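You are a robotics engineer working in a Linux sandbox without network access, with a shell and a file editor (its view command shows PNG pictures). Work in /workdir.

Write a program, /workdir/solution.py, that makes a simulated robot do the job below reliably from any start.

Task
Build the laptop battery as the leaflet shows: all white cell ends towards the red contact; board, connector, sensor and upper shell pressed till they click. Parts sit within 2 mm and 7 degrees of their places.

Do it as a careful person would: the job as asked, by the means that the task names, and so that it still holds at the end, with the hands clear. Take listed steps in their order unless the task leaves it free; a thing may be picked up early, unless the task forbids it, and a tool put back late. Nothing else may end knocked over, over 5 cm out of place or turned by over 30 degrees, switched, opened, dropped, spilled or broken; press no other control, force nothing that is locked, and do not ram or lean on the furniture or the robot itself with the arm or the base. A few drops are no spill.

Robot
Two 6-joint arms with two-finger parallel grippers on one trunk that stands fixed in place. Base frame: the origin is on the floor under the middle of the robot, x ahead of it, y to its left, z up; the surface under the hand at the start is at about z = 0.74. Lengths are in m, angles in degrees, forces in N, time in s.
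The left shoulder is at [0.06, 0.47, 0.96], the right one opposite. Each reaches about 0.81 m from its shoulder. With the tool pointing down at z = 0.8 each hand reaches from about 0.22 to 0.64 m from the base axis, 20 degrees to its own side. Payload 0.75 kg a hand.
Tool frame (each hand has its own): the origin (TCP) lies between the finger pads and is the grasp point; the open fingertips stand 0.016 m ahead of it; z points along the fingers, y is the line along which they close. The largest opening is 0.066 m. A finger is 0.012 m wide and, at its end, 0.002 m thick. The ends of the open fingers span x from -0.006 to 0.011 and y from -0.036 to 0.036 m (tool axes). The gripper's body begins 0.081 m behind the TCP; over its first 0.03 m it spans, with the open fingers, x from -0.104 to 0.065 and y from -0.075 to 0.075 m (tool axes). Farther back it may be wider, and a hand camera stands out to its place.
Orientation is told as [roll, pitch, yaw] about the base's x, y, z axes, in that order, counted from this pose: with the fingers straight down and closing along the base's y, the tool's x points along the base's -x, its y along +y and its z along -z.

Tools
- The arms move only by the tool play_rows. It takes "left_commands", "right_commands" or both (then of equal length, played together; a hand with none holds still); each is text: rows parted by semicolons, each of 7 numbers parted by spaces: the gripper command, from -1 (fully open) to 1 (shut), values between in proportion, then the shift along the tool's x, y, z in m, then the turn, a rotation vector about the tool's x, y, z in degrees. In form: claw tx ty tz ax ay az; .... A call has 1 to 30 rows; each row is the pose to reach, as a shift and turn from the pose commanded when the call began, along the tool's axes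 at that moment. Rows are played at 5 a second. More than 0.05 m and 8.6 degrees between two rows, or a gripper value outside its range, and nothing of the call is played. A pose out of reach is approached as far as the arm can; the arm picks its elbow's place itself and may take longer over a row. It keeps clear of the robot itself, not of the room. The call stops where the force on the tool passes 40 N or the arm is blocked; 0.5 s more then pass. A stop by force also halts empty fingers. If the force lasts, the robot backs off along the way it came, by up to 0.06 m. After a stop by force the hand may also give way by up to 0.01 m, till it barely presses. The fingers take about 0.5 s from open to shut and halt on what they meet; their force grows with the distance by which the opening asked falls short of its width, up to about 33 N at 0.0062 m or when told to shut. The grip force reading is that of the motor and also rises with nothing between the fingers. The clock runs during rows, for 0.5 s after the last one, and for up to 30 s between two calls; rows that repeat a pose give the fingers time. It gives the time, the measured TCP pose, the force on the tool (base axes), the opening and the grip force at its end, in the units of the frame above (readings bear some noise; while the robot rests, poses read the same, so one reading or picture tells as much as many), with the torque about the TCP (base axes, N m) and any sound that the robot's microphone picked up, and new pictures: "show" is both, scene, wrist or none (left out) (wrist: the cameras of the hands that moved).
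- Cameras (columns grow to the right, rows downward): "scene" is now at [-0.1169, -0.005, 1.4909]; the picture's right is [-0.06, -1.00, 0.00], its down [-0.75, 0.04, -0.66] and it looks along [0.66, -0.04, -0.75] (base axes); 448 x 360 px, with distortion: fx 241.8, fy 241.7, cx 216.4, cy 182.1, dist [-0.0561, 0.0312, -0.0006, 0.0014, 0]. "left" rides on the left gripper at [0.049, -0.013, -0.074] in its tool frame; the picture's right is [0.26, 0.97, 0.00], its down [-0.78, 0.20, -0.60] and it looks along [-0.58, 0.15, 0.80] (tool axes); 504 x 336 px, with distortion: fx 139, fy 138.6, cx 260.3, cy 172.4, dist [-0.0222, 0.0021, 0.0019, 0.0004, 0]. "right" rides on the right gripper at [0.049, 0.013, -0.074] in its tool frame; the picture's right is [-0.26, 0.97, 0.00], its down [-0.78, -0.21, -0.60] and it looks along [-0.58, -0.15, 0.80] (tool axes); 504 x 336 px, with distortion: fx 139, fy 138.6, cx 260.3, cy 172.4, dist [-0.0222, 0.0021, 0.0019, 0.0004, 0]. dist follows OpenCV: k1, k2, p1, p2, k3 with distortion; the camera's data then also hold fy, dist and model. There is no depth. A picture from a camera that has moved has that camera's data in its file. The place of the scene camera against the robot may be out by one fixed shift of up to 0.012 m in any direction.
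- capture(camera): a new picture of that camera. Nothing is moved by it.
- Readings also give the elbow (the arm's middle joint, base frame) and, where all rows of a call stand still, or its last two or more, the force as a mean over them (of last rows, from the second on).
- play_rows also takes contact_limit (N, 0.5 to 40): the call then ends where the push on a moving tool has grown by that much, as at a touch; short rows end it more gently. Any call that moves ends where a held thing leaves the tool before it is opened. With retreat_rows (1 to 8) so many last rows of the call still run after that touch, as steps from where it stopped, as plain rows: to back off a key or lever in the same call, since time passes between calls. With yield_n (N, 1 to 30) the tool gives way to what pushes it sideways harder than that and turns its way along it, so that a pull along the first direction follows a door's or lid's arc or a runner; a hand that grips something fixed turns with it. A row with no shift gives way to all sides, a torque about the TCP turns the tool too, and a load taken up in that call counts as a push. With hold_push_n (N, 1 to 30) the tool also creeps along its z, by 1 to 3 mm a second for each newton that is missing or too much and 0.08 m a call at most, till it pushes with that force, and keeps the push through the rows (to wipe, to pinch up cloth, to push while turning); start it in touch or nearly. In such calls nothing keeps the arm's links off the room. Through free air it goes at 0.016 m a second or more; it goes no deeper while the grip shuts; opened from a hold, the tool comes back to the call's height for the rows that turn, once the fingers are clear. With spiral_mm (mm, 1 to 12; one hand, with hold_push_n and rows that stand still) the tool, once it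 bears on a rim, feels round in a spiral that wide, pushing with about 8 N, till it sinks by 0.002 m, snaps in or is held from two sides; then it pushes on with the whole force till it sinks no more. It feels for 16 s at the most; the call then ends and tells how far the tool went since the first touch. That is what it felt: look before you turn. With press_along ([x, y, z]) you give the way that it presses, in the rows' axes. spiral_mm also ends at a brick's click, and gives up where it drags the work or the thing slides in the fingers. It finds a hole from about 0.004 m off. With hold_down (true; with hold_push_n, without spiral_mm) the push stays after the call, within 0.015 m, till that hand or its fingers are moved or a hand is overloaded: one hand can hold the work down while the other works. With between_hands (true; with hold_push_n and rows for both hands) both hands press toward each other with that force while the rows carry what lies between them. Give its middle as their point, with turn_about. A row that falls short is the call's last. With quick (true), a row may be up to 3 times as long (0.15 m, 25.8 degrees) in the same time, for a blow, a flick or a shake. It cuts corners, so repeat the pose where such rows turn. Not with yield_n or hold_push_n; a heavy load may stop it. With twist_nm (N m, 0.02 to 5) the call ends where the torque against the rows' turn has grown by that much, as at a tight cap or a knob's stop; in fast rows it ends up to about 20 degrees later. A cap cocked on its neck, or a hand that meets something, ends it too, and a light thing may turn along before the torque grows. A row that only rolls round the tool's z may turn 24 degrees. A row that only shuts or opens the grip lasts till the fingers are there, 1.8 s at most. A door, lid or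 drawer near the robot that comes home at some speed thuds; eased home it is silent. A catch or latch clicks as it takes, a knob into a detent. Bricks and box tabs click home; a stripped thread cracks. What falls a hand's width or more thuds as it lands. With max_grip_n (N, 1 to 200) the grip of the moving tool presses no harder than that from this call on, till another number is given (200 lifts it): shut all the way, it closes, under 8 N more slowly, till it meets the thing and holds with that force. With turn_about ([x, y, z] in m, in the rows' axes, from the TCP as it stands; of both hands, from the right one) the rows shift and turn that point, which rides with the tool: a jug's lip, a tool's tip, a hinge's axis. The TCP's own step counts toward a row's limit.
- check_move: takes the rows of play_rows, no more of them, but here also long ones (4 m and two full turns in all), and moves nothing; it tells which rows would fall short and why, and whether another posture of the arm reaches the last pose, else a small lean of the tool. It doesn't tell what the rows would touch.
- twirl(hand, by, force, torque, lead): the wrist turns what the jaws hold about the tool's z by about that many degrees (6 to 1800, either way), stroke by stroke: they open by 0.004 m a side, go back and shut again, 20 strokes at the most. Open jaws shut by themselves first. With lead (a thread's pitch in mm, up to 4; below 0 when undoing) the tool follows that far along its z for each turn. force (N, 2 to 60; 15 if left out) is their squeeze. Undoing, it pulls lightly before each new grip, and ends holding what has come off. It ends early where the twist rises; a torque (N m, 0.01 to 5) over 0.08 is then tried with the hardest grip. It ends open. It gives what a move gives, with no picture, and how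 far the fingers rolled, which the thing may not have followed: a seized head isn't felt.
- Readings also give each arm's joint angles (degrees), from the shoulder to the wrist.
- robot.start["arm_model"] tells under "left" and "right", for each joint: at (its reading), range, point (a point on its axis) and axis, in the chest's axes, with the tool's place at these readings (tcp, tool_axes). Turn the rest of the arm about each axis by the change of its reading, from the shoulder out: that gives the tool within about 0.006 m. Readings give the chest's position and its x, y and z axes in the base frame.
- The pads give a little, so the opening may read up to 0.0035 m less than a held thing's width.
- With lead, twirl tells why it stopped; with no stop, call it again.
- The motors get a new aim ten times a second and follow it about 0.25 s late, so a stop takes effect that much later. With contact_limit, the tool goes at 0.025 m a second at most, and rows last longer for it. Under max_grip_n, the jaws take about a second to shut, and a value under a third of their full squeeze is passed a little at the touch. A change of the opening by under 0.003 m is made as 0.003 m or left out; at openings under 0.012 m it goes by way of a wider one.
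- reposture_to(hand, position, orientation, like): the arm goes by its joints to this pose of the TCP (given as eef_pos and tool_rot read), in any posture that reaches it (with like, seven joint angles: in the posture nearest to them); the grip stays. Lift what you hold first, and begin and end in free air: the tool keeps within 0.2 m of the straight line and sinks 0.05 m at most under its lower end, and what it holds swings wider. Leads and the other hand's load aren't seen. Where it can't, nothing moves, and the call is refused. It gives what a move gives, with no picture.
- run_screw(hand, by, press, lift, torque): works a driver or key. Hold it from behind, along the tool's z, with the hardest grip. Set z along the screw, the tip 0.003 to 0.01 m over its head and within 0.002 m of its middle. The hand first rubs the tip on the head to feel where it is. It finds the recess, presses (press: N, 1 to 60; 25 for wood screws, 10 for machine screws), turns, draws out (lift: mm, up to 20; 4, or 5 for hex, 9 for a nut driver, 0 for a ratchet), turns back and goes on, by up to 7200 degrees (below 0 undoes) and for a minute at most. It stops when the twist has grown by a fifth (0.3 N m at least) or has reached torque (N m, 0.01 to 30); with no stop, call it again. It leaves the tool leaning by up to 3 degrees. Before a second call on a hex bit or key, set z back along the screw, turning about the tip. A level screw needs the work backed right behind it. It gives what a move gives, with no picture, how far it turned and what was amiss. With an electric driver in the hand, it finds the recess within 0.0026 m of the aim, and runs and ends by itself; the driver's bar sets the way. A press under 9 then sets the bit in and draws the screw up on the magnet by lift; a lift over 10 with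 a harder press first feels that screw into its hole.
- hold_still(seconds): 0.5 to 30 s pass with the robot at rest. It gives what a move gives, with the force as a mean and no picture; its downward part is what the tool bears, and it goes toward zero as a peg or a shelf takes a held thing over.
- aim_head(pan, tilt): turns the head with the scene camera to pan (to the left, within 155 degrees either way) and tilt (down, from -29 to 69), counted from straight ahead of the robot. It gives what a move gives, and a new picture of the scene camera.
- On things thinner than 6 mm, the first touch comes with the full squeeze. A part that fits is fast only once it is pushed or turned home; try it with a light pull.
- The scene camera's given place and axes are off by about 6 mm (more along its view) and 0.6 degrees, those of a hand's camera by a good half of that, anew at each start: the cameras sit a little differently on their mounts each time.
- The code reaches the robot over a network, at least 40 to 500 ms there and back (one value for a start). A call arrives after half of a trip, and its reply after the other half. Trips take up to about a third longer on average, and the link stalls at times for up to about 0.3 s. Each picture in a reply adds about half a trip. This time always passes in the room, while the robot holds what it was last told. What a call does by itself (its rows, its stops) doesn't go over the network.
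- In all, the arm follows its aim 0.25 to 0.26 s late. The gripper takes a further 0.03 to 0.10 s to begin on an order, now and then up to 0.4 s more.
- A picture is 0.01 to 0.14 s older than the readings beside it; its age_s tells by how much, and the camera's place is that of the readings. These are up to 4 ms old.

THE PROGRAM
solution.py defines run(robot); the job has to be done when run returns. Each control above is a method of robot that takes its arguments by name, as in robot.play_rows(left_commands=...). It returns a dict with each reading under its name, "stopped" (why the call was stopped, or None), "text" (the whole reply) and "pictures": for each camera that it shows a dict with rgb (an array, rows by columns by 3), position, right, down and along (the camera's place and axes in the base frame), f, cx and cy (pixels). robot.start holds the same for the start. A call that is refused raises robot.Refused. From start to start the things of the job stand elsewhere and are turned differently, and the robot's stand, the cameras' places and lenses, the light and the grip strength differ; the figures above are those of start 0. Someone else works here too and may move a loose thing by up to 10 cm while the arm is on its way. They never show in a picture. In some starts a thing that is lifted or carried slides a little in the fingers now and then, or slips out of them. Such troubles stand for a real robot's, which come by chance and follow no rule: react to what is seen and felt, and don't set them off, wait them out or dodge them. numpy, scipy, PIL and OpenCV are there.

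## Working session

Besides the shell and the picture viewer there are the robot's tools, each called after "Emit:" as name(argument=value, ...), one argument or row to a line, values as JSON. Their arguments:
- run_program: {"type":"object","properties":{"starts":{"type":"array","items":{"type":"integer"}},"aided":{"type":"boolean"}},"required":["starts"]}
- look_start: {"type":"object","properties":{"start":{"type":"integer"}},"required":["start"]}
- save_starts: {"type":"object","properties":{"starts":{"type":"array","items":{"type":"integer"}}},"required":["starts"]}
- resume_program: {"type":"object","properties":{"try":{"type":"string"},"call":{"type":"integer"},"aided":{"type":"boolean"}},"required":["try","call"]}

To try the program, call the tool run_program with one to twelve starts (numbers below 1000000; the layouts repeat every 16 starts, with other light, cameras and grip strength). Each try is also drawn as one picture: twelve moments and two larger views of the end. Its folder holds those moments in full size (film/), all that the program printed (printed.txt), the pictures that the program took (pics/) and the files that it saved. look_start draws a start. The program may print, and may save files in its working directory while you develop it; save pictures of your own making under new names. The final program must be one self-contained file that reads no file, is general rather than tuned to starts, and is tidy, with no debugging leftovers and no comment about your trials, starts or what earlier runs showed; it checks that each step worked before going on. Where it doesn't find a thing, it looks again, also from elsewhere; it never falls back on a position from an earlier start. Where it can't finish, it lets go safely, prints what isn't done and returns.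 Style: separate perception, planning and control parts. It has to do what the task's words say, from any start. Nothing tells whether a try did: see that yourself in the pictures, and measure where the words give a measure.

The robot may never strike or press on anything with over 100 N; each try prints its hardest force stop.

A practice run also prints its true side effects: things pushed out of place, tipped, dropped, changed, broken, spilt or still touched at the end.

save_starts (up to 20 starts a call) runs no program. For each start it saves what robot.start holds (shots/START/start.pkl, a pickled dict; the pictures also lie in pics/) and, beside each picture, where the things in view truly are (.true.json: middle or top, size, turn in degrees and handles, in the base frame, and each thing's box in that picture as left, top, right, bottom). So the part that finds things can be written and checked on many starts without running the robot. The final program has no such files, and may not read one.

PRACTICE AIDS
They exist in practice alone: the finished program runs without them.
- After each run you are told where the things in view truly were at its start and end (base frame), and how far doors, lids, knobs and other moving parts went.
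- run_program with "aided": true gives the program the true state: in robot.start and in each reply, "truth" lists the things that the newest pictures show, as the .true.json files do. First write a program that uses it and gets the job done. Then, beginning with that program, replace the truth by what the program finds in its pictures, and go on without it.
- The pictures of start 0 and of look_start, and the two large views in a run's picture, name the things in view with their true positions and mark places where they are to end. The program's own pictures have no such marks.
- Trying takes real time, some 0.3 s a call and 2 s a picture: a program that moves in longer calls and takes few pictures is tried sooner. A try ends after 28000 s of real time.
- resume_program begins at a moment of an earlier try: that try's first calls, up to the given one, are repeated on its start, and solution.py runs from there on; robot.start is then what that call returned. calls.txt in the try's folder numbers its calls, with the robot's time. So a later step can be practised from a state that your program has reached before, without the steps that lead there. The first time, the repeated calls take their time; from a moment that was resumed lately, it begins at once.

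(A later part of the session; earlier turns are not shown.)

```bash
cd /workdir && sed -n '/STEP 12/,$p' runs/023_start146/log.txt | grep -v "fit .* shell" | cut -c1-200 | head -150; grep -n "STEP" runs/023_start146/log.txt
```

```text
[474 1060] === STEP 12 battery cell cpu 144
[474 1060] plan battery cell inf None [643.8 -32.1 747.7]
[474 1060] pull right [641.0 -78.5 768.8] [0.6 0.4 -0.7] [-3.5 25.8 -0.0]
[475 1068]  fit 203 lying battery cell agr 0.27 len 257 [-2.2 -1.3 0.3 0.2 0.3 -0.9] share 0.66 [0.0]
[475 1068]    truth lying err [-1.4 -0.4 -1.0] tool [1.7 0.3 -0.3] start off 1.8 tilt 103 
[475 1068]  fit 204 lying battery cell agr 0.21 len 287 [-13.9 9.2 3.3 7.7 1.7 10.5] share 0.25 [0.0]
[475 1068]    truth lying err [-9.5 -15.7 2.8] tool [8.7 -8.9 -13.8] start off 25.3 tilt 103 
[475 1068]  fit 205 lying battery cell agr 0.26 len 277 [-13.2 3.0 4.0 -3.8 -1.0 -6.8] share 0.64 [0.0]
[475 1068]    truth lying err [-10.6 -9.0 3.2] tool [6.9 -2.5 -12.2] start off 12.3 tilt 103 
[475 1068]  fit 206 lying battery cell agr 0.28 len 256 [2.4 -11.4 -0.8 1.3 0.5 1.2] share 0.66 [0.0]
[475 1068]    truth lying err [1.5 2.3 -2.5] tool [0.2 1.3 3.5] start off 13.9 tilt 103 
[475 1068]  fit 207 lying battery cell agr 0.16 len 233 [7.5 -9.8 -8.3 -7.5 0.2 -13.8] share 0.23 [0.0]
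[475 1068]    truth lying err [4.8 16.8 -10.5] tool [-0.8 12.2 16.4] start off 26.8 tilt 103 
[481 1080] pulled [7.3 -9.3 5.4]
[485 1085]  fit 208 lying battery cell agr 0.33 len 284 [-3.7 2.9 1.0 0.7 0.7 -4.6] share 0.69 [0.0]
[485 1085]    truth lying err [-4.4 -2.4 1.0] tool [2.5 0.1 -4.4] start off 5.3 tilt 112 
[485 1085]  fit 209 lying battery cell agr 0.24 len 317 [-17.4 12.9 4.6 3.4 0.8 4.4] share 0.31 [0.0]
[485 1085]    truth lying err [-14.5 -18.2 5.5] tool [10.1 -8.7 -19.9] start off 31.2 tilt 112 
[485 1085]  fit 210 lying battery cell agr 0.32 len 290 [-6.6 14.9 1.1 0.8 -0.7 -5.6] share 0.69 [0.0]
[485 1085]    truth lying err [-5.5 -3.2 1.6] tool [3.0 -0.1 -5.8] start off 18.2 tilt 112 
[485 1085]  fit 211 lying battery cell agr 0.34 len 282 [-1.3 -9.4 1.2 0.8 0.3 -3.9] share 0.68 [0.0]
[485 1085]    truth lying err [-3.7 -1.9 0.7] tool [2.2 0.2 -3.6] start off 8.0 tilt 112 
[485 1085]  fit 212 lying battery cell agr 0.34 len 281 [1.1 -21.8 1.3 0.9 1.8 -3.5] share 0.69 [0.0]
[485 1085]    truth lying err [-3.0 -1.4 0.5] tool [1.9 0.3 -2.8] start off 20.9 tilt 112 
[485 1085] plan battery cell inf None [637.6 -11.4 750.0]
[485 1085] pull right [631.5 -57.9 770.7] [0.6 0.4 -0.7] [-1.5 26.0 -0.0]
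[486 1091]  fit 213 lying battery cell agr 0.26 len 259 [-4.5 -4.5 1.1 -2.8 -0.8 -2.7] share 0.66 [0.0]
[486 1091]    truth lying err [-8.8 -6.9 2.1] tool [5.8 -1.6 -9.7] start off 5.1 tilt 112 
[486 1091]  fit 214 lying battery cell agr 0.21 len 276 [-10.0 8.9 3.3 6.4 1.6 14.9] share 0.19 [0.0]
[486 1091]    truth lying err [-12.8 -19.5 4.9] tool [10.3 -10.5 -18.8] start off 28.5 tilt 112 
[486 1091]  fit 215 lying battery cell agr 0.26 len 264 [-7.4 6.4 2.1 -3.8 -0.2 -3.9] share 0.66 [0.0]
[486 1091]    truth lying err [-11.0 -8.9 3.5] tool [6.8 -2.2 -12.7] start off 15.9 tilt 112 
[486 1091]  fit 216 lying battery cell agr 0.27 len 253 [-0.1 -14.2 -0.6 -1.3 -0.4 -0.4] share 0.66 [0.0]
[486 1091]    truth lying err [-5.2 -3.6 0.2] tool [4.1 -0.6 -4.8] start off 11.8 tilt 112 
[486 1091]  fit 217 lying battery cell agr 0.29 len 242 [5.7 -22.9 -2.7 0.0 -0.0 3.4] share 0.66 [0.0]
[486 1091]    truth lying err [-0.2 0.6 -2.2] tool [1.5 0.6 1.6] start off 24.3 tilt 112 
[490 1101] pulled [7.1 -7.6 4.2]
[494 1106]  fit 218 lying battery cell agr 0.35 len 258 [1.0 -16.6 0.6 -0.3 -3.4 -1.2] share 0.69 [0.0]
[494 1106]    truth lying err [-4.4 -1.0 0.6] tool [2.5 1.1 -3.7] start off 16.5 tilt 112 
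[494 1106]  fit 219 lying battery cell agr 0.33 len 262 [-3.0 8.0 1.0 -1.2 -1.2 -3.5] share 0.68 [0.0]
[494 1106]    truth lying err [-6.9 -2.4 1.5] tool [3.7 1.0 -6.3] start off 11.1 tilt 112 
[494 1106]  fit 220 lying battery cell agr 0.34 len 258 [-0.7 -4.2 0.7 -0.7 -1.2 -2.2] share 0.69 [0.0]
[494 1106]    truth lying err [-5.4 -1.6 1.0] tool [3.0 1.1 -4.7] start off 5.3 tilt 112 
[494 1106]  fit 221 lying battery cell agr 0.35 len 260 [2.0 -29.4 0.7 -0.4 1.1 -1.0] share 0.69 [0.0]
[494 1106]    truth lying err [-4.2 -0.9 0.5] tool [2.4 1.1 -3.4] start off 29.2 tilt 112 
[494 1106]  fit 222 lying battery cell agr 0.17 len 242 [5.6 -32.3 -0.5 -6.2 2.5 -17.9] share 0.47 [0.0]
[494 1106]    truth lying err [-1.3 9.2 -1.0] tool [-1.7 8.8 2.7] start off 42.1 tilt 112 
[494 1106] plan battery cell inf None [637.6 -10.0 749.6]
[494 1106] pull right [630.4 -56.7 770.5] [0.6 0.4 -0.7] [-0.9 26.0 -0.0]
[495 1112]  fit 223 lying battery cell agr 0.26 len 261 [-4.9 -6.2 1.5 -2.7 0.8 -1.8] share 0.67 [0.0]
[495 1112]    truth lying err [-9.4 -7.3 2.1] tool [6.3 -1.6 -10.1] start off 4.6 tilt 112 
[495 1112]  fit 224 lying battery cell agr 0.21 len 275 [-8.1 8.3 2.6 7.7 1.1 17.3] share 0.24 [0.0]
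[495 1112]    truth lying err [-11.6 -18.7 3.9] tool [10.1 -10.4 -17.0] start off 27.3 tilt 112 
[495 1112]  fit 225 lying battery cell agr 0.27 len 267 [-8.0 4.2 2.7 -4.4 0.9 -3.0] share 0.66 [0.0]
[495 1112]    truth lying err [-12.0 -9.9 3.7] tool [7.5 -2.6 -13.8] start off 14.6 tilt 112 
[495 1112]  fit 226 lying battery cell agr 0.27 len 250 [1.2 -14.3 -0.8 -0.7 0.5 2.0] share 0.67 [0.0]
[495 1112]    truth lying err [-3.7 -2.3 -0.5] tool [3.3 -0.2 -2.9] start off 12.9 tilt 112 
[495 1112]  fit 227 lying battery cell agr 0.15 len 227 [5.1 -13.5 -3.4 -7.0 0.7 -12.2] share 0.33 [0.0]
[495 1112]    truth lying err [-0.3 11.4 -3.5] tool [-1.1 10.1 6.4] start off 25.5 tilt 112 
[495 1112] plan battery cell 20.1 (right,False) [632.6 -16.3 751.1]
[496 1117]  fit 228 lying battery cell agr 0.51 len 281 [8.9 8.3 -2.0 0.2 0.6 4.8] share 0.85 [0.0]
[496 1117]    truth lying err [-0.4 1.0 0.1] tool [1.1 -0.2 -0.0] start off 12.0 tilt 112 
[496 1117] plan battery cell inf None [641.6 -8.0 749.1]
[496 1117] pull right [636.5 -58.4 769.1] [0.6 0.4 -0.7] [-2.3 25.9 -0.0]
[497 1122]  fit 229 lying battery cell agr 0.47 len 282 [1.0 0.4 -1.6 2.7 -0.3 2.4] share 0.78 [0.0]
[497 1122]    truth lying err [0.6 1.5 -1.5] tool [1.0 -0.3 1.9] start off 1.1 tilt 112 
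[502 1133] pulled [0.4 -3.3 1.0]
[506 1138]  fit 230 lying battery cell agr 0.52 len 313 [-1.2 8.5 -1.8 3.4 3.1 3.9] share 0.82 [0.0]
[506 1138]    truth lying err [0.8 1.4 -1.8] tool [0.7 -0.5 2.3] start off 7.3 tilt 112 
[506 1138] plan battery cell inf None [638.8 18.4 747.7]
[506 1138] pull left [623.3 65.3 767.1] [0.5 -0.5 -0.7] [4.1 -25.7 -0.0]
[508 1149]  fit 231 lying battery cell agr 0.31 len 210 [2.3 -5.3 -0.0 -0.2 0.1 0.3] share 0.89 [0.0]
[508 1149]    truth lying err [3.1 -3.9 -1.3] tool [-2.1 1.3 4.6] start off 2.1 tilt 112 
[508 1149]  fit 232 lying battery cell agr 0.31 len 204 [1.3 14.7 -2.6 -1.3 0.1 -0.8] share 0.90 [0.0]
[508 1149]    truth lying err [6.1 -9.5 -3.8] tool [-5.0 1.6 10.7] start off 24.8 tilt 112 
[508 1149]  fit 233 lying battery cell agr 0.31 len 209 [1.6 5.1 -1.2 -0.6 -0.0 -0.2] share 0.90 [0.0]
[508 1149]    truth lying err [4.4 -6.4 -2.4] tool [-3.4 1.4 7.2] start off 11.8 tilt 112 
[508 1149]  fit 234 lying battery cell agr 0.30 len 213 [3.2 -15.9 1.1 0.3 0.2 0.7] share 0.89 [0.0]
[508 1149]    truth lying err [1.9 -1.7 -0.3] tool [-1.0 1.2 2.1] start off 14.4 tilt 112 
[508 1149]  fit 235 lying battery cell agr 0.28 len 222 [3.0 -24.6 2.8 0.9 0.3 1.5] share 0.86 [0.0]
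[508 1149]    truth lying err [-0.3 2.5 1.4] tool [1.3 0.9 -2.4] start off 27.3 tilt 112 
[512 1159] pulled [6.5 7.6 5.9]
[516 1165]  fit 236 lying battery cell agr 0.29 len 237 [5.3 -18.8 -1.1 -0.6 -0.0 4.5] share 0.81 [0.0]
[516 1165]    truth lying err [2.9 -4.2 -1.1] tool [-2.3 1.2 4.6] start off 14.8 tilt 112 
[516 1165]  fit 237 lying battery cell agr 0.30 len 234 [1.9 5.6 -1.8 -0.8 -0.1 4.2] share 0.82 [0.0]
[516 1165]    truth lying err [3.6 -5.5 -1.7] tool [-2.9 1.2 6.0] start off 11.2 tilt 112 
[516 1165]  fit 238 lying battery cell agr 0.30 len 236 [3.7 -6.7 -1.5 -0.8 -0.0 4.5] share 0.82 [0.0]
[516 1165]    truth lying err [3.4 -4.9 -1.4] tool [-2.7 1.3 5.4] start off 1.8 tilt 112 
[516 1165]  fit 239 lying battery cell agr 0.28 len 242 [6.4 -30.1 -0.5 -0.3 -0.0 4.7] share 0.81 [0.0]
[516 1165]    truth lying err [1.9 -2.6 -0.5] tool [-1.5 0.9 2.8] start off 27.8 tilt 112 
[516 1165]  fit 240 lying battery cell agr 0.21 len 272 [-2.0 -25.8 5.9 2.4 2.1 6.5] share 0.61 [0.0]
[516 1165]    truth lying err [-8.5 14.5 5.8] tool [7.3 -1.6 -16.1] start off 40.8 tilt 112 
[516 1165] plan battery cell inf None [646.9 -18.2 747.9]
[516 1165] TROUBLE the battery cell is out of reach
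[527 1203] found battery cell (1.19,643,-17,749) (-0.09,781,1,749) (-0.23,656,18,749) (-0.28,667,-31,749) (-0.42,745,41,749)
[527 1203] plan battery cell inf None [643.4 -16.8 749.0]
[527 1203] pull right [643.5 -62.3 769.0] [0.6 0.4 -0.7] [-5.4 25.4 -0.0]
[528 1214]  fit 241 lying battery cell agr 0.28 len 264 [-4.1 -0.6 0.6 -2.8 0.1 -4.6] share 0.67 [0.0 -89.0]
[528 1214]    truth lying err [-4.7 -3.4 0.6] tool [3.4 -0.6 -4.7] start off 2.9 tilt 112 
[528 1214]  fit 242 lying battery cell agr 0.21 len 243 [-18.1 7.2 6.8 3.5 1.0 9.2] share 0.26 [0.0 -11.3]
[528 1214]    truth lying err [-13.3 -21.1 6.8] tool [9.7 -11.6 -20.9] start off 28.6 tilt 112 
[528 1214]  fit 243 lying battery cell agr 0.27 len 271 [-10.5 8.6 2.5 -4.7 -0.3 -7.2] share 0.67 [0.0 -100.8]
[528 1214]    truth lying err [-8.4 -6.9 2.5] tool [5.3 -1.8 -9.6] start off 15.7 tilt 112 
[528 1214]  fit 244 lying battery cell agr 0.28 len 260 [0.8 -11.1 -0.9 -1.9 0.1 -2.8] share 0.66 [0.0 -92.4]
[528 1214]    truth lying err [-2.5 -1.2 -0.9] tool [2.5 0.2 -1.5] start off 10.4 tilt 112 
[528 1214]  fit 245 lying battery cell agr 0.29 len 258 [6.8 -20.7 -2.7 -0.6 0.2 0.3] share 0.67 [0.0 -89.2]
[528 1214]    truth lying err [0.9 2.0 -2.7] tool [0.8 1.3 3.1] start off 23.4 tilt 112 
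[532 1224] pulled [7.9 -10.0 5.1]
[536 1230]  fit 246 lying battery cell agr 0.32 len 217 [3.6 -14.2 -1.3 -2.5 -0.3 -2.0] share 0.75 [0.0 -105.3]
[536 1230]    truth lying err [-0.7 0.6 -1.3] tool [1.2 0.9 0.6] start off 15.4 tilt 112 
[536 1230]  fit 247 lying battery cell agr 0.30 len 277 [-3.3 10.6 -0.6 -3.2 -2.8 -4.5] share 0.75 [0.0 -150.1]
[536 1230]    truth lying err [-2.3 -0.0 -0.6] tool [1.8 1.0 -1.1] start off 10.7 tilt 112 
[536 1230]  fit 248 lying battery cell agr 0.32 len 231 [0.6 -1.6 -1.2 -3.1 1.7 -2.6] share 0.76 [0.0 -104.8]
[536 1230]    truth lying err [-1.0 0.5 -1.2] tool [1.3 0.9 0.3] start off 2.6 tilt 112 
[536 1230]  fit 249 lying battery cell agr 0.34 len 274 [5.7 -27.2 -1.2 -3.4 1.2 -2.7] share 0.73 [0.0 -124.3]
[536 1230]    truth lying err [-1.3 0.4 -1.2] tool [1.5 0.9 0.1] start off 28.4 tilt 112 
[536 1230]  fit 250 lying battery cell agr 0.32 len 213 [9.1 -39.5 -1.3 -2.1 -1.5 -1.7] share 0.75 [0.0 -227.9]
[536 1230]    truth lying err [-0.6 0.7 -1.3] tool [1.1 0.9 0.7] start off 41.4 tilt 112 
[536 1230] plan battery cell inf None [643.3 -13.4 747.7]
[536 1230] pull right [641.8 -63.1 766.9] [0.6 0.4 -0.7] [-4.5 25.6 -0.0]
[537 1240]  fit 251 lying battery cell agr 0.48 len 245 [0.9 0.7 -0.2 0.7 0.5 1.9] share 0.84 [0.0 -171.6]
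[537 1240]    truth lying err [0.1 1.3 -1.5] tool [1.1 -0.6 1.6] start off 1.6 tilt 112 
[540 1248] pulled [6.0 -6.9 4.5]
[544 1254]  fit 252 lying battery cell agr 0.48 len 313 [-2.6 13.4 -1.3 1.5 0.9 -0.6] share 0.82 [0.0]
[544 1254]    truth lying err [0.5 1.7 -1.3] tool [1.2 -0.1 1.9] start off 12.1 tilt 112 
[544 1254] plan battery cell inf None [637.5 17.7 747.7]
[544 1254] pull left [621.8 64.7 767.5] [0.5 -0.5 -0.7] [4.3 -25.6 -0.0]
[546 1265]  fit 253 lying battery cell agr 0.31 len 211 [3.3 -6.2 -0.9 -0.3 0.2 1.1] share 0.88 [0.0]
[546 1265]    truth lying err [3.8 -4.5 -2.2] tool [-2.0 1.3 5.8] start off 2.2 tilt 112 
[546 1265]  fit 254 lying battery cell agr 0.31 len 207 [1.6 14.9 -3.5 -1.3 0.1 0.2] share 0.88 [0.0]
[546 1265]    truth lying err [6.4 -9.0 -4.4] tool [-4.2 1.6 11.0] start off 24.4 tilt 112 
[546 1265]  fit 255 lying battery cell agr 0.31 len 207 [2.4 4.5 -2.1 -0.8 0.2 0.7] share 0.88 [0.0]
[546 1265]    truth lying err [5.1 -6.6 -3.2] tool [-3.0 1.5 8.3] start off 11.4 tilt 112 
[546 1265]  fit 256 lying battery cell agr 0.30 len 214 [3.9 -16.5 0.5 0.3 0.2 1.7] share 0.87 [0.0]
[546 1265]    truth lying err [2.3 -1.9 -1.0] tool [-0.7 1.1 2.9] start off 14.7 tilt 112 
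[546 1265]  fit 257 lying battery cell agr 0.29 len 223 [4.1 -26.0 2.2 1.0 0.3 2.3] share 0.85 [0.0]
[546 1265]    truth lying err [0.3 1.4 0.5] tool [1.0 0.8 -0.9] start off 27.7 tilt 112 
[550 1275] pulled [5.0 6.0 6.1]
[554 1280]  fit 258 lying battery cell agr 0.30 len 232 [5.5 -17.5 -1.1 0.3 -0.0 4.6] share 0.78 [0.0]
[554 1280]    truth lying err [2.0 -3.5 -1.1] tool [-2.0 0.5 3.7] start off 14.4 tilt 112 
[554 1280]  fit 259 lying battery cell agr 0.31 len 231 [1.7 7.0 -2.0 0.2 -0.1 4.3] share 0.79 [0.0]
[554 1280]    truth lying err [2.5 -4.6 -1.6] tool [-2.5 0.5 4.9] start off 11.7 tilt 112 
[554 1280]  fit 260 lying battery cell agr 0.30 len 232 [3.7 -5.3 -1.6 0.2 -0.0 4.4] share 0.79 [0.0]
[554 1280]    truth lying err [2.4 -4.2 -1.4] tool [-2.3 0.5 4.4] start off 1.8 tilt 112 
[554 1280]  fit 261 lying battery cell agr 0.30 len 234 [7.1 -29.5 -0.7 0.5 0.1 4.6] share 0.79 [0.0]
[554 1280]    truth lying err [1.4 -2.7 -0.9] tool [-1.5 0.3 2.8] start off 27.4 tilt 112 
[554 1280]  fit 262 lying battery cell agr 0.21 len 259 [-0.1 -26.9 4.5 2.8 1.3 5.9] share 0.61 [0.0]
[554 1280]    truth lying err [-7.9 12.8 4.1] tool [7.0 -2.3 -13.7] start off 40.4 tilt 112 
[554 1280] plan battery cell inf None [646.0 -17.5 747.9]
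[554 1280] TROUBLE the battery cell is out of reach
24:[32 103] === STEP 0 minus contact cpu 46
66:[71 198] === STEP 1 bridge contact cpu 54
100:[98 253] === STEP 2 bridge contact cpu 61
130:[121 298] === STEP 3 plus contact cpu 65
160:[144 339] === STEP 4 control board cpu 69
240:[197 456] === STEP 5 connector cpu 82
313:[261 586] === STEP 6 heat sensor cpu 93
369:[328 741] === STEP 7 battery cell cpu 106
403:[351 796] === STEP 8 battery cell cpu 114
429:[375 842] === STEP 9 battery cell cpu 119
463:[396 890] === STEP 10 battery cell cpu 127
497:[416 933] === STEP 11 battery cell cpu 133
556:[474 1060] === STEP 12 battery cell cpu 144
```

```bash
cd /workdir && cat src/d_find.py
```

```text
# ======================================================================================
# Perception: what is known of the things on the table
# ======================================================================================

class Part:
    """One part: loose, held by an arm, or seated in the lower shell."""

    def __init__(self, kind, T):
        self.kind, self.lying = kind, T
        self.holder = self.in_hand = self.width = None
        self.place, self.confirmed, self.shaky = None, False, False
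        self.tries = self.regrasps = self.presses = 0
        self.doubt()

    def doubt(self):
        """Leave it open which way round it is."""
        self.twins, self.evidence = self.kind.twins, np.zeros(len(self.kind.twins))

    @property
    def undecided(self):
        return len(self.twins) > 1 and np.ptp(self.evidence) < 6

    @property
    def pose(self):
        return self.holder.tool @ self.in_hand if self.holder else self.lying

    @property
    def grip(self):
        """How far along it from its middle it is held."""
        return (inv(self.in_hand) @ TIP)[1, 3]

    def at_rest(self):
        """Its pose, no deeper in the table than a hand may be out; contacts and the upper shell never lie askew."""
        kind, T = self.kind, self.lying
        if kind in (*CONTACTS, LID):
            up = T[:3, np.abs(T[2, :3]).argmax()]
            T = about(shift(T[:3, 3]), to_vector(swing(up * np.sign(up[2]), Z))) @ T
        low = T[2, 3] - (kind.half[0] if kind is CELL else kind.half[np.abs(T[2, :3]).argmax()])
        return shift(max(TABLE_Z - 1.3 - low, 0) * Z) @ T

    def toppled(self):
        """How it would lie after falling to either side, if it stands on a narrow side."""
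        T, half = self.at_rest(), self.kind.half
        if self.kind in (CELL, LID) or abs(T[2, 0]) > 0.5:
            return []
        height, across = self.kind.height(T), unit(T[:3, 0] * (1, 1, 0))
        foot = shift(T[:3, 3] - height * Z)
        return [about(foot @ shift(k * half[0] * across), np.r_[0, 0, 0, 90 * k * np.cross(Z, across)]) @ T for k in (-1, 1)]

    def reframe(self, spin):
        """Give the part other axes, as one of its symmetries allows."""
        self.lying = self.lying @ spin
        if self.holder:
            self.in_hand = self.in_hand @ spin

    def grasped(self, arm, width):
        """The shutting fingers bring the part in line with themselves."""
        T = inv(arm.tool) @ self.lying
        axes = T[:3, :3]
        if self.kind is CELL:
            across = unit(Y - axes[:, 1] * axes[1, 1])
        else:
            across = axes[:, np.abs(axes[1]).argmax()]
        T = about(shift(T[:3, 3]), to_vector(swing(across * np.sign(across[1]), Y))) @ T
        T[1, 3] = 0
        self.holder, self.in_hand, self.width, self.confirmed = arm, T, width, True
        self.tries = self.presses = 0

    def released(self):
        self.lying, self.holder, self.shaky = self.pose, None, True

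    @property
    def dropped(self):
        return self.holder.gap < (SHUT if self.kind is BOARD else 0.45 * self.width)


class Sighting(collections.namedtuple("Sighting", "kind pose share agreement twins evidence")):
    """A fitted pose, how well tones and edges bear it out, and which other ways round the part may be."""

    @property
    def seen(self):
        if self.kind is LID:
            return self.agreement > 0.3
        return self.share > 0.15 or self.share > -0.3 and self.agreement > 0.15

    @property
    def score(self):
        return self.share + 2 * self.agreement


def calibrate_camera(arm, views):
    """Find how the camera truly sits on the hand, from the fingers in its pictures."""
    def sight(view):
        return view, lambda x: fingers(view.pose @ inv(arm.mount @ from_vector(x)), view.gap), ()

    fit = Fit([sight(view) for view in views], [3, 3, 9, 0.35, 0.35, 0.35]).search().search((1.6, 0.8), 300).refine()
    trace_fit("mount " + arm.side, fit)  #dev
    arm.mount = arm.mount @ from_vector(fit.x)


class Bench:
    """The lower shell in its nest, which all positions are told against, the parts and the rest."""

    def __init__(self):
        self.shell, self.play, self.clutter = None, np.zeros(3), None
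        self.parts, self.decoys, self.last_seen = [], [], {}

    def seat(self, place):
        return self.shell @ place

    def seat_part(self, part, place):
        part.place, part.lying = place, self.seat(place)

    def nest(self, play):
        return self.shell @ from_vector([play[0], play[1], 0, 0, 0, play[2]])

    @property
    def fixture(self):
        return [(SHELL, self.shell), (NEST, self.nest(self.play))]

    def in_shell(self, part):
        return (np.abs(apply(inv(self.shell), part.pose[:3, 3])[:2]) < (36, 125)).all()

    def solids(self, but=None):
        """What stands in the way of a hand; the shell is told in full for a part that lies in it."""
        fine = but and not but.holder and self.in_shell(but)
        shell = self.fixture if fine else [(SHELL_SOLID, self.shell)]
        return shell + [(TRUNK, UPRIGHT)] + [(part.kind.solid, part.lying) for part in self.parts
                                             if part is not but and not part.holder]

    def around(self, view, but=None):
        """The bodies that may hide something in a hand's picture, or lie behind it."""
        return view.hand + [(part.kind.shape, part.pose) for part in self.parts if part is not but]

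    def liking(self, kind, laid_out, points, on_rest):
        """How likely a part is at some points: near the shell, near where it was, and contacts on their rest."""
        def beyond(spot, radius):
            return (np.linalg.norm((points - spot)[..., :2], axis=-1) - radius).clip(0) / 200

        lost = [beyond(spot, 120).clip(max=0.3) for spot in self.last_seen.get(kind, [])]
        return 0.4 * on_rest * (laid_out and kind in CONTACTS) - beyond(self.shell[:3, 3], 370) - (np.min(lost, 0) if lost else 0)

    def take_stock(self, views, kinds, laid_out):
        """Find the parts that are missing in the list, as they are laid out or as they may have fallen.
        Things that have been mistaken for one count less."""
        listed = [(part.kind.shape, part.pose) for part in self.parts]
        if laid_out:
            survey = Survey(views, listed + [(SHELL_SOLID, self.shell)])
        else:
            survey = Survey(views, [], listed + self.fixture) if LID in kinds else Survey(views, listed, self.fixture)
        for kind in kinds:
            missing, liking = len(kind.places) - len(self.of_kind(kind)), functools.partial(self.liking, kind, laid_out)
            found = [(score - 0.2 * sum(k is kind and distance(T, D)[0] < 15 for k, D in self.decoys), T)
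                     for mark in kind.marks[:1 if laid_out else 2] if missing
                     for score, T in survey.find(kind, mark, missing + 5, liking)]
            found.sort(key=lambda one: -one[0])
            note("found", kind.name, [(round(s, 2), *T[:3, 3].round()) for s, T in found[:missing + 4]])  #dev
            for score, T in found:
                others = self.of_kind(kind)
                if score > 0.1 and len(others) < len(kind.places) and all(distance(T, one.pose)[0] > 14 for one in others):
                    self.parts.append(Part(kind, T))
                    self.parts[-1].confirmed, self.parts[-1].shaky = score > 0.75, not laid_out
        self.clutter = self.clutter or survey.clutter(self.solids())

    def count_seated(self, views):
        """Strike off the parts whose colour is not seen in their places, and tell whether all are there."""
        survey, count = Survey(views, []), len(self.parts)
        for part in [part for part in self.parts if part.place is not None and part.kind not in CONTACTS]:
            half = part.kind.half
            top = apply(part.lying, level(np.linspace(-3, 3, 7), np.linspace(-0.6, 0.6, 9) * half[1], half[2] - 1))
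            shown = survey.plan(part.kind.marks[0].colour, top).mean(1).max()
            note("inspect", part.kind.name, "%.2f" % shown)  #dev
            if shown < 0.1:
                self.lose(part)
        return len(self.parts) == count

    def of_kind(self, kind):
        return [part for part in self.parts if part.kind is kind]

    def calibrate(self, arm, views):
        """Calibrate an arm afresh by its pictures of the shell, the plainest first; give the share that do not fit."""
        arm.calibration, missed = Calibration(arm.chain), views
        for wide, least in (True, 0.33), (True, 0.3), (True, 0.25), (False, 0.2):
            missed = [view for view in missed if not self.register(view, wide, least)]
        return len(missed) / len(views)

    def fit_shell(self, view, wide=False):
        """Fit the shell and its nest to a hand's picture; the first six numbers tell how far out the arm is."""
        tool, doubt = view.arm.place(view).tool, view.arm.calibration.doubt()

        def place(x):
            back = about(tool, -doubt @ x[:6])
            return [(SHELL, back @ self.shell), (NEST, back @ self.nest(self.play + x[6:]))]

        fit = Fit([(view, place, self.around(view))], [1] * 6 + [0.3, 0.3, 0.1], reach=330.0 if wide else 240.0)
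        if wide:
            fit.search((6.0, 3.0, 1.6), 4000)
        fit.search((1.6, 0.8), 300).refine()
        trace_fit("shell " + view.arm.side, fit)  #dev
        return fit

    def shell_lifted(self, view):
        return np.linalg.norm(self.fit_shell(view).x[:6]) > 3.3

    def register(self, view, wide=False, least=0.2):
        """Correct an arm's calibration by the shell in one of its pictures, and tell whether that fits well enough."""
        arm, fit = view.arm, self.fit_shell(view, wide)
        if fit.agreement < least or fit.length < 300:
            return False
        doubt = arm.calibration.doubt()
        found = np.linalg.solve(doubt, to_vector(inv(from_vector(-doubt @ fit.x[:6]))))
        floor = np.linalg.inv(doubt) * 0.05
        covariance = np.linalg.inv(np.eye(6) + np.linalg.inv(4 * fit.covariance[:6, :6] + floor @ floor.T))
        arm.calibration.learn(found, covariance)
        self.play = (self.play + fit.x[6:]).clip(-1.5, 1.5)
        arm.place(view)
        return True

    def follow(self, part, views, spread, bodies, tag):
        """Fit bodies(x, twin), of which the first is the part, and weigh which way round it is."""
        def fitted(twin, x=None):
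            sights = [(view, lambda x: bodies(x, twin), self.around(view, part) + self.fixture)
                      for view in views]
            fit = Fit(sights, spread, x)
            (fit.search(swarm=600) if x is None else fit).refine()
            body, *beside = bodies(fit.x, twin)
            evidence, share = likeness(views[-1], body, beside + sights[-1][2], 0.7) or (0.0, 0.0)
            if part.kind is CONNECTOR:
                evidence = pins_seen(views[-1], body[1], beside + sights[-1][2])
            elif part.kind is LID:
                evidence = window_seen(views[-1], body[1], beside + sights[-1][2])
            elif part.kind is CELL:
                evidence = 600 * fit.agreement + 120 * share
            return fit, body[1], evidence, share

        fits = [fitted(UPRIGHT)]
        fits += [fitted(twin, None if part.kind is CELL else fits[0][0].x) for twin in part.twins[1:]]
        evidence = part.evidence + [evidence for _, _, evidence, _ in fits]
        order = np.argsort(-evidence, kind="stable")
        order = order[evidence[order] > evidence.max() - 150]
        fit, T, _, share = fits[order[0]]
        trace_fit("%s %s" % (tag, part.kind.name), fit, "share %.2f" % share, evidence - evidence.max())  #dev
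        found = Sighting(part.kind, T, share, fit.agreement, inv(part.twins[order[0]]) @ part.twins[order], evidence[order])
        trace_case(self, part, views, spread, bodies, tag, T, found.seen)  #dev
        return found

    def locate(self, part, views, spread):
        """Fit a part that lies free to pictures of it, and tell whether it is there.
        It may have fallen over, and a long one may have been pushed along its length."""
        if part.kind is LID or part.kind in CONTACTS and not self.in_shell(part):
            spread = np.minimum(spread, (20, 20, 2.5, 1, 4 if self.in_shell(part) else 1, 20))

        def fitted(start, spread):
            return self.follow(part, views, spread, lambda x, twin: [
                (part.kind.shape, about(shift(start[:3, 3]), x) @ start @ twin)], "lying")

        found = fitted(part.at_rest(), spread)
        if found.score < 1.7 and part.kind.half[1] > 30 and spread[0] > 5 and (part.kind is LID or not self.in_shell(part)):
            step, count = min(0.4 * part.kind.half[1], 25), 3 if part.kind is LID else 2
            pushed = max((fitted(part.at_rest() @ shift(0, k * step, 0), spread) for k in range(-count, count + 1) if k),
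                         key=lambda sighting: sighting.score)
            found = pushed if pushed.score > found.score + 0.2 and pushed.agreement > found.agreement else found
        for start in part.toppled() if part.shaky and not self.in_shell(part) else ():
            fallen = fitted(start, (6, 6, 2.5, 1, 1, 10))
            if fallen.share > 0.3 and fallen.agreement > found.agreement and fallen.score > found.score + 0.1:
                found = fallen
        seen = found.seen and (part.confirmed or found.score > min(1.5 * part.kind.plain, 0.6))
        if seen:
            part.lying, part.twins, part.evidence, part.shaky = found.pose, found.twins, found.evidence, False
            part.lying = part.lying if self.in_shell(part) else part.at_rest()
            part.confirmed |= found.score > 1
        return seen

    def locate_held(self, part, view, spread):
        """Fit the way in which a part sits in the fingers; the spread is told at their tips."""
        def bodies(x, twin):
            return [(part.kind.shape, view.tool @ about(TIP, x) @ part.in_hand @ twin)]

        found = self.follow(part, [view], spread, bodies, "held")
        part.in_hand, part.twins, part.evidence = inv(view.tool) @ found.pose, found.twins, found.evidence

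    def locate_offered(self, part, views, spread):
        """Where the taking arm, by its own calibration, sees a part that the other hand holds;
        the spread is told along the taker's axes. A thin part seen edge-on fits in several places side by side."""
        start, axes = part.lying, views[-1].tool[:3, :3]

        def fitted(aside):
            def bodies(x, twin):
                T = shift(aside * axes[:, 1]) @ about(pose(axes, start[:3, 3]), x[:6]) @ start
                held = inv(about(TIP, x[6:]) @ part.in_hand)
                return [(part.kind.shape, T @ twin)] + fingers(T @ held, part.holder.gap + 1)

            return self.follow(part, views, np.r_[spread, 0.7, 0.3, 0.7, 2, 2, 1], bodies, "offered")

        found = max(map(fitted, (0, -3, 3) if part.kind is BOARD else (0,)), key=lambda sighting: sighting.score)
        part.lying, part.twins, part.evidence = found.pose, found.twins, found.evidence
        part.in_hand = part.in_hand @ min(part.kind.twins, key=lambda twin: distance(start @ twin, part.lying)[1])

    def lose(self, part):
        """Strike a part from the list: it is not where or what it was thought to be."""
        if part.holder or part.confirmed:
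            self.last_seen.setdefault(part.kind, []).insert(0, part.pose[:3, 3])
        self.decoys += [] if part.holder else [(part.kind, part.lying)]
        self.parts.remove(part)
        part.holder = None

    def offset(self, part, place):
        """How far the ends of a part are from where they belong: aside, along and up."""
        seat = self.seat(place)
        ends = np.outer((-1, 1), part.kind.half[1] * Y)
        offsets = [apply(inv(seat) @ part.pose @ spin, ends) - ends for spin in part.kind.alike[:2]]
        return min(offsets, key=np.linalg.norm)
```

```bash
cd /workdir && sed -n '497,556p' runs/023_start146/log.txt | grep -v "fit .* shell" | cut -c1-200; grep -n "found" runs/023_start146/log.txt | head -12 | cut -c1-260; ls runs/023_start146
```

```text
[416 933] === STEP 11 battery cell cpu 133
[416 933] plan battery cell 9.9 (right,False) [620.0 -38.1 749.0]
[418 942]  fit 182 lying battery cell agr 0.53 len 213 [1.3 -1.0 -2.2 -0.5 -0.4 2.0] share 0.90 [-79.2 0.0]
[418 942]    truth lying err [0.6 1.1 -2.1] tool [0.3 -0.5 2.4] start off 10.9 tilt 0 
[418 942] plan battery cell 13.9 (right,False) (left,True) [621.6 -47.9 747.7]
[420 951]  fit 183 lying battery cell agr 0.39 len 212 [-0.8 -1.8 0.6 -0.2 0.6 -0.6] share 0.73 [0.0 -262.5]
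[420 951]    truth lying err [-0.2 -0.7 -0.7] tool [0.9 0.5 0.2] start off 1.8 tilt 0 
[420 951]  fit 184 lying battery cell agr 0.36 len 233 [-4.7 13.4 5.8 -2.7 0.0 -2.0] share 0.71 [0.0 -241.0]
[420 951]    truth lying err [-3.2 -11.5 4.7] tool [7.1 1.7 -10.5] start off 24.9 tilt 0 
[420 951]  fit 185 lying battery cell agr 0.38 len 227 [-2.6 6.5 2.8 -1.3 0.6 -1.2] share 0.73 [0.0 -252.8]
[420 951]    truth lying err [-1.5 -5.4 1.6] tool [3.6 1.0 -4.4] start off 12.0 tilt 0 
[420 951]  fit 186 lying battery cell agr 0.38 len 206 [0.9 -9.8 -1.8 1.0 -0.5 -0.0] share 0.73 [0.0 -237.9]
[420 951]    truth lying err [1.1 4.3 -3.2] tool [-2.0 -0.1 5.1] start off 14.2 tilt 0 
[420 951]  fit 187 lying battery cell agr 0.37 len 200 [2.9 -17.1 -4.5 2.3 -0.2 0.6] share 0.73 [0.0 -250.0]
[420 951]    truth lying err [2.6 10.0 -6.1] tool [-5.3 -0.7 10.7] start off 27.1 tilt 0 
[421 954]  fit 188 lying battery cell agr 0.35 len 455 [-0.1 -0.1 0.1 -0.0 0.0 -0.1] share 0.55 [0.0]
[421 954]    truth lying err [-0.3 -0.8 -0.7] tool [1.0 0.5 0.1] start off 1.0 tilt 0 
[428 962] at the grasp right [-0.7 1.0 -1.0]
[430 966] gap 0.0 of 18.0
[430 966] TROUBLE the fingers have not got the battery cell
[432 969] plan battery cell 10.0 (right,False) [620.7 -49.8 748.3]
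[434 976]  fit 189 lying battery cell agr 0.49 len 246 [23.1 17.7 -0.8 -1.3 1.1 6.5] share 0.87 [0.0]
[434 976]    truth lying err [0.8 0.9 -1.5] tool [0.5 0.0 1.8] start off 27.9 tilt 103 
[434 976] plan battery cell 18.2 (left,False) (right,True) [657.8 146.3 749.0]
[437 988]  fit 190 lying battery cell agr 0.44 len 235 [2.2 -0.4 -1.1 0.6 1.8 -4.4] share 0.95 [0.0 -75.7]
[437 988]    truth lying err [1.0 -2.0 -1.1] tool [1.8 0.5 1.7] start off 2.1 tilt 84 
[438 990]  fit 191 lying battery cell agr 0.41 len 531 [-0.1 0.0 0.4 0.2 0.3 0.0] share 0.82 [0.0 -135.1]
[438 990]    truth lying err [0.9 -2.0 -0.6] tool [1.9 0.2 1.3] start off 2.5 tilt 84 
[443 997] at the grasp left [-0.1 0.6 -1.0]
[445 1000] gap 16.9 of 18.0
[446 1002]  fit 192 held battery cell agr 0.39 len 300 [-0.3 -0.0 0.3 -0.3 0.3 -0.4] share 0.70 [0.0 -130.0]
[446 1002]    truth held err [0.5 -1.7 -0.5] tool [1.5 0.4 0.9] start off 2.0 tilt 83 
[446 1002] plan battery cell 2.9 (left,False) (right,True) [659.5 146.3 770.5]
[447 1008]  fit 193 held battery cell agr 0.48 len 303 [0.1 0.1 -0.4 0.3 -0.5 0.1] share 0.75 [0.0 -160.0]
[447 1008]    truth held err [0.2 -1.3 -0.7] tool [0.2 -0.1 1.5] start off 1.7 tilt 166 
[449 1013]  fit 194 offered battery cell agr 0.33 len 518 [0.9 -0.0 0.9 -0.3 1.0 -1.3] share 0.75 [0.0]
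[449 1013]    truth offered err [-0.6 -0.5 0.7] tool [0.5 -0.2 -0.9] start off 1.8 tilt 166 
[450 1015]  fit 195 offered battery cell agr 0.32 len 1127 [-0.1 -0.1 0.8 -0.2 0.1 -0.7] share 0.75 [0.0]
[450 1015]    truth offered err [-0.5 -0.1 -0.0] tool [0.4 -0.3 -0.1] start off 1.0 tilt 166 
[454 1020] at the grasp right [-0.5 -0.2 0.5]
[455 1022] gap 16.9 of 18.0
[460 1034]  fit 196 held battery cell agr 0.35 len 333 [0.3 0.2 0.7 0.8 1.2 -0.3] share 0.64 [0.0]
[460 1034]    truth held err [-0.2 -0.3 1.0] tool [0.3 0.3 -1.0] start off 1.7 tilt 166 
[460 1034] plan battery cell 0.4 (right,False) [384.8 -23.3 835.0]
[461 1039]  fit 198 held battery cell agr 0.34 len 331 [-0.4 -0.0 0.0 -0.1 -0.6 0.2] share 0.52 [0.0]
[461 1039]    truth held err [-0.4 -0.1 0.1] tool [0.1 0.4 -0.1] start off 0.7 tilt 156 
[462 1042]  fit 200 held battery cell agr 0.26 len 332 [0.0 -0.0 0.3 -0.1 0.4 -0.1] share 0.45 [0.0]
[462 1042]    truth held err [0.1 0.4 0.2] tool [-0.4 -0.1 -0.1] start off 0.6 tilt 157 
[466 1048] hover toe 20.9 heel 29.0 back 3.0 across -0.6
[467 1049] dip toe 9.5 heel 17.2 back 0.5 across 1.4 wanted 10.1
[468 1051] slide toe 8.9 heel 16.7 back -1.3 across 1.4
[469 1052] heel toe 7.5 heel 11.8 back -1.3 across 1.1
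[470 1054] level toe 11.4 heel 11.3 back -1.5 across -0.6
[474 1060]  fit 202 lying battery cell agr 0.40 len 214 [-0.5 0.6 -2.0 1.6 -0.6 0.2] share 0.74 [0.0]
[474 1060]    truth lying err [-0.0 1.6 -0.9] tool [-1.6 0.0 1.0] start off 1.5 tilt 157 
[474 1060] review battery cell [-0.3 0.6 -1.9 -0.6 0.6 -0.1] True
[474 1060] === STEP 12 battery cell cpu 144
16:[32 103] found minus contact (1.1,320,-292,755) (0.31,530,230,749) (0.14,478,-2,749) (0.08,502,248,749) (-0.06,480,-30,749)
17:[32 103] found bridge contact (1.4,388,-290,755) (0.94,325,-340,754) (0.13,412,-300,755) (0.12,345,-348,755) (0.08,410,-280,755) (-0.04,365,-300,755)
18:[32 103] found plus contact (0.87,388,-338,755) (0.72,432,-452,749) (0.58,430,-405,749) (-0.01,370,-328,755) (-0.07,405,-328,755)
19:[32 103] found control board (0.81,518,-411,743) (-0.41,407,-524,743) (-0.44,556,-449,743) (-0.47,565,-432,743) (-0.56,507,-357,749)
20:[32 103] found connector (1.7,620,-208,743) (-0.45,518,378,743) (-0.52,488,-150,743) (-0.58,628,378,743) (-0.9,255,138,743)
21:[32 103] found heat sensor (1.42,298,-45,743) (0.37,288,-35,743) (0.12,512,-398,743) (0.03,530,-425,743) (-0.04,500,-372,748)
22:[32 103] found battery cell (1.43,273,143,749) (1.33,658,146,749) (1.29,355,-61,749) (1.23,334,-163,749) (1.2,620,-38,749) (1.16,388,60,749) (-0.46,328,-62,749) (-0.47,325,-136,749) (-0.52,378,-52,749) (-0.54,369,-160,749)
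23:[32 103] found upper battery shell (1.76,524,-64,748) (-0.09,758,63,748) (-0.24,676,-30,748) (-0.48,447,36,748) (-0.56,733,-257,748)
320:[279 644] found heat sensor (1.67,310,-115,743) (1.57,310,-115,743) (0.47,445,-458,743) (0.21,445,-458,743) (-0.18,442,-198,760)
650:[527 1203] found battery cell (1.19,643,-17,749) (-0.09,781,1,749) (-0.23,656,18,749) (-0.28,667,-31,749) (-0.42,745,41,749)
706:[575 1344] found battery cell (0.93,641,-14,749) (0.38,774,-22,749) (0.21,754,-20,749) (-0.33,664,-29,749) (-0.55,616,8,749)
787:[629 1490] found battery cell (0.78,643,-17,749) (-0.18,765,28,749) (-0.51,626,-40,749) (-0.52,667,-28,749) (-0.61,618,9,749)
calls.pkl
calls.txt
cases.pkl
film
film.png
fit
log.txt
pics
printed.txt
solution.py
st
```

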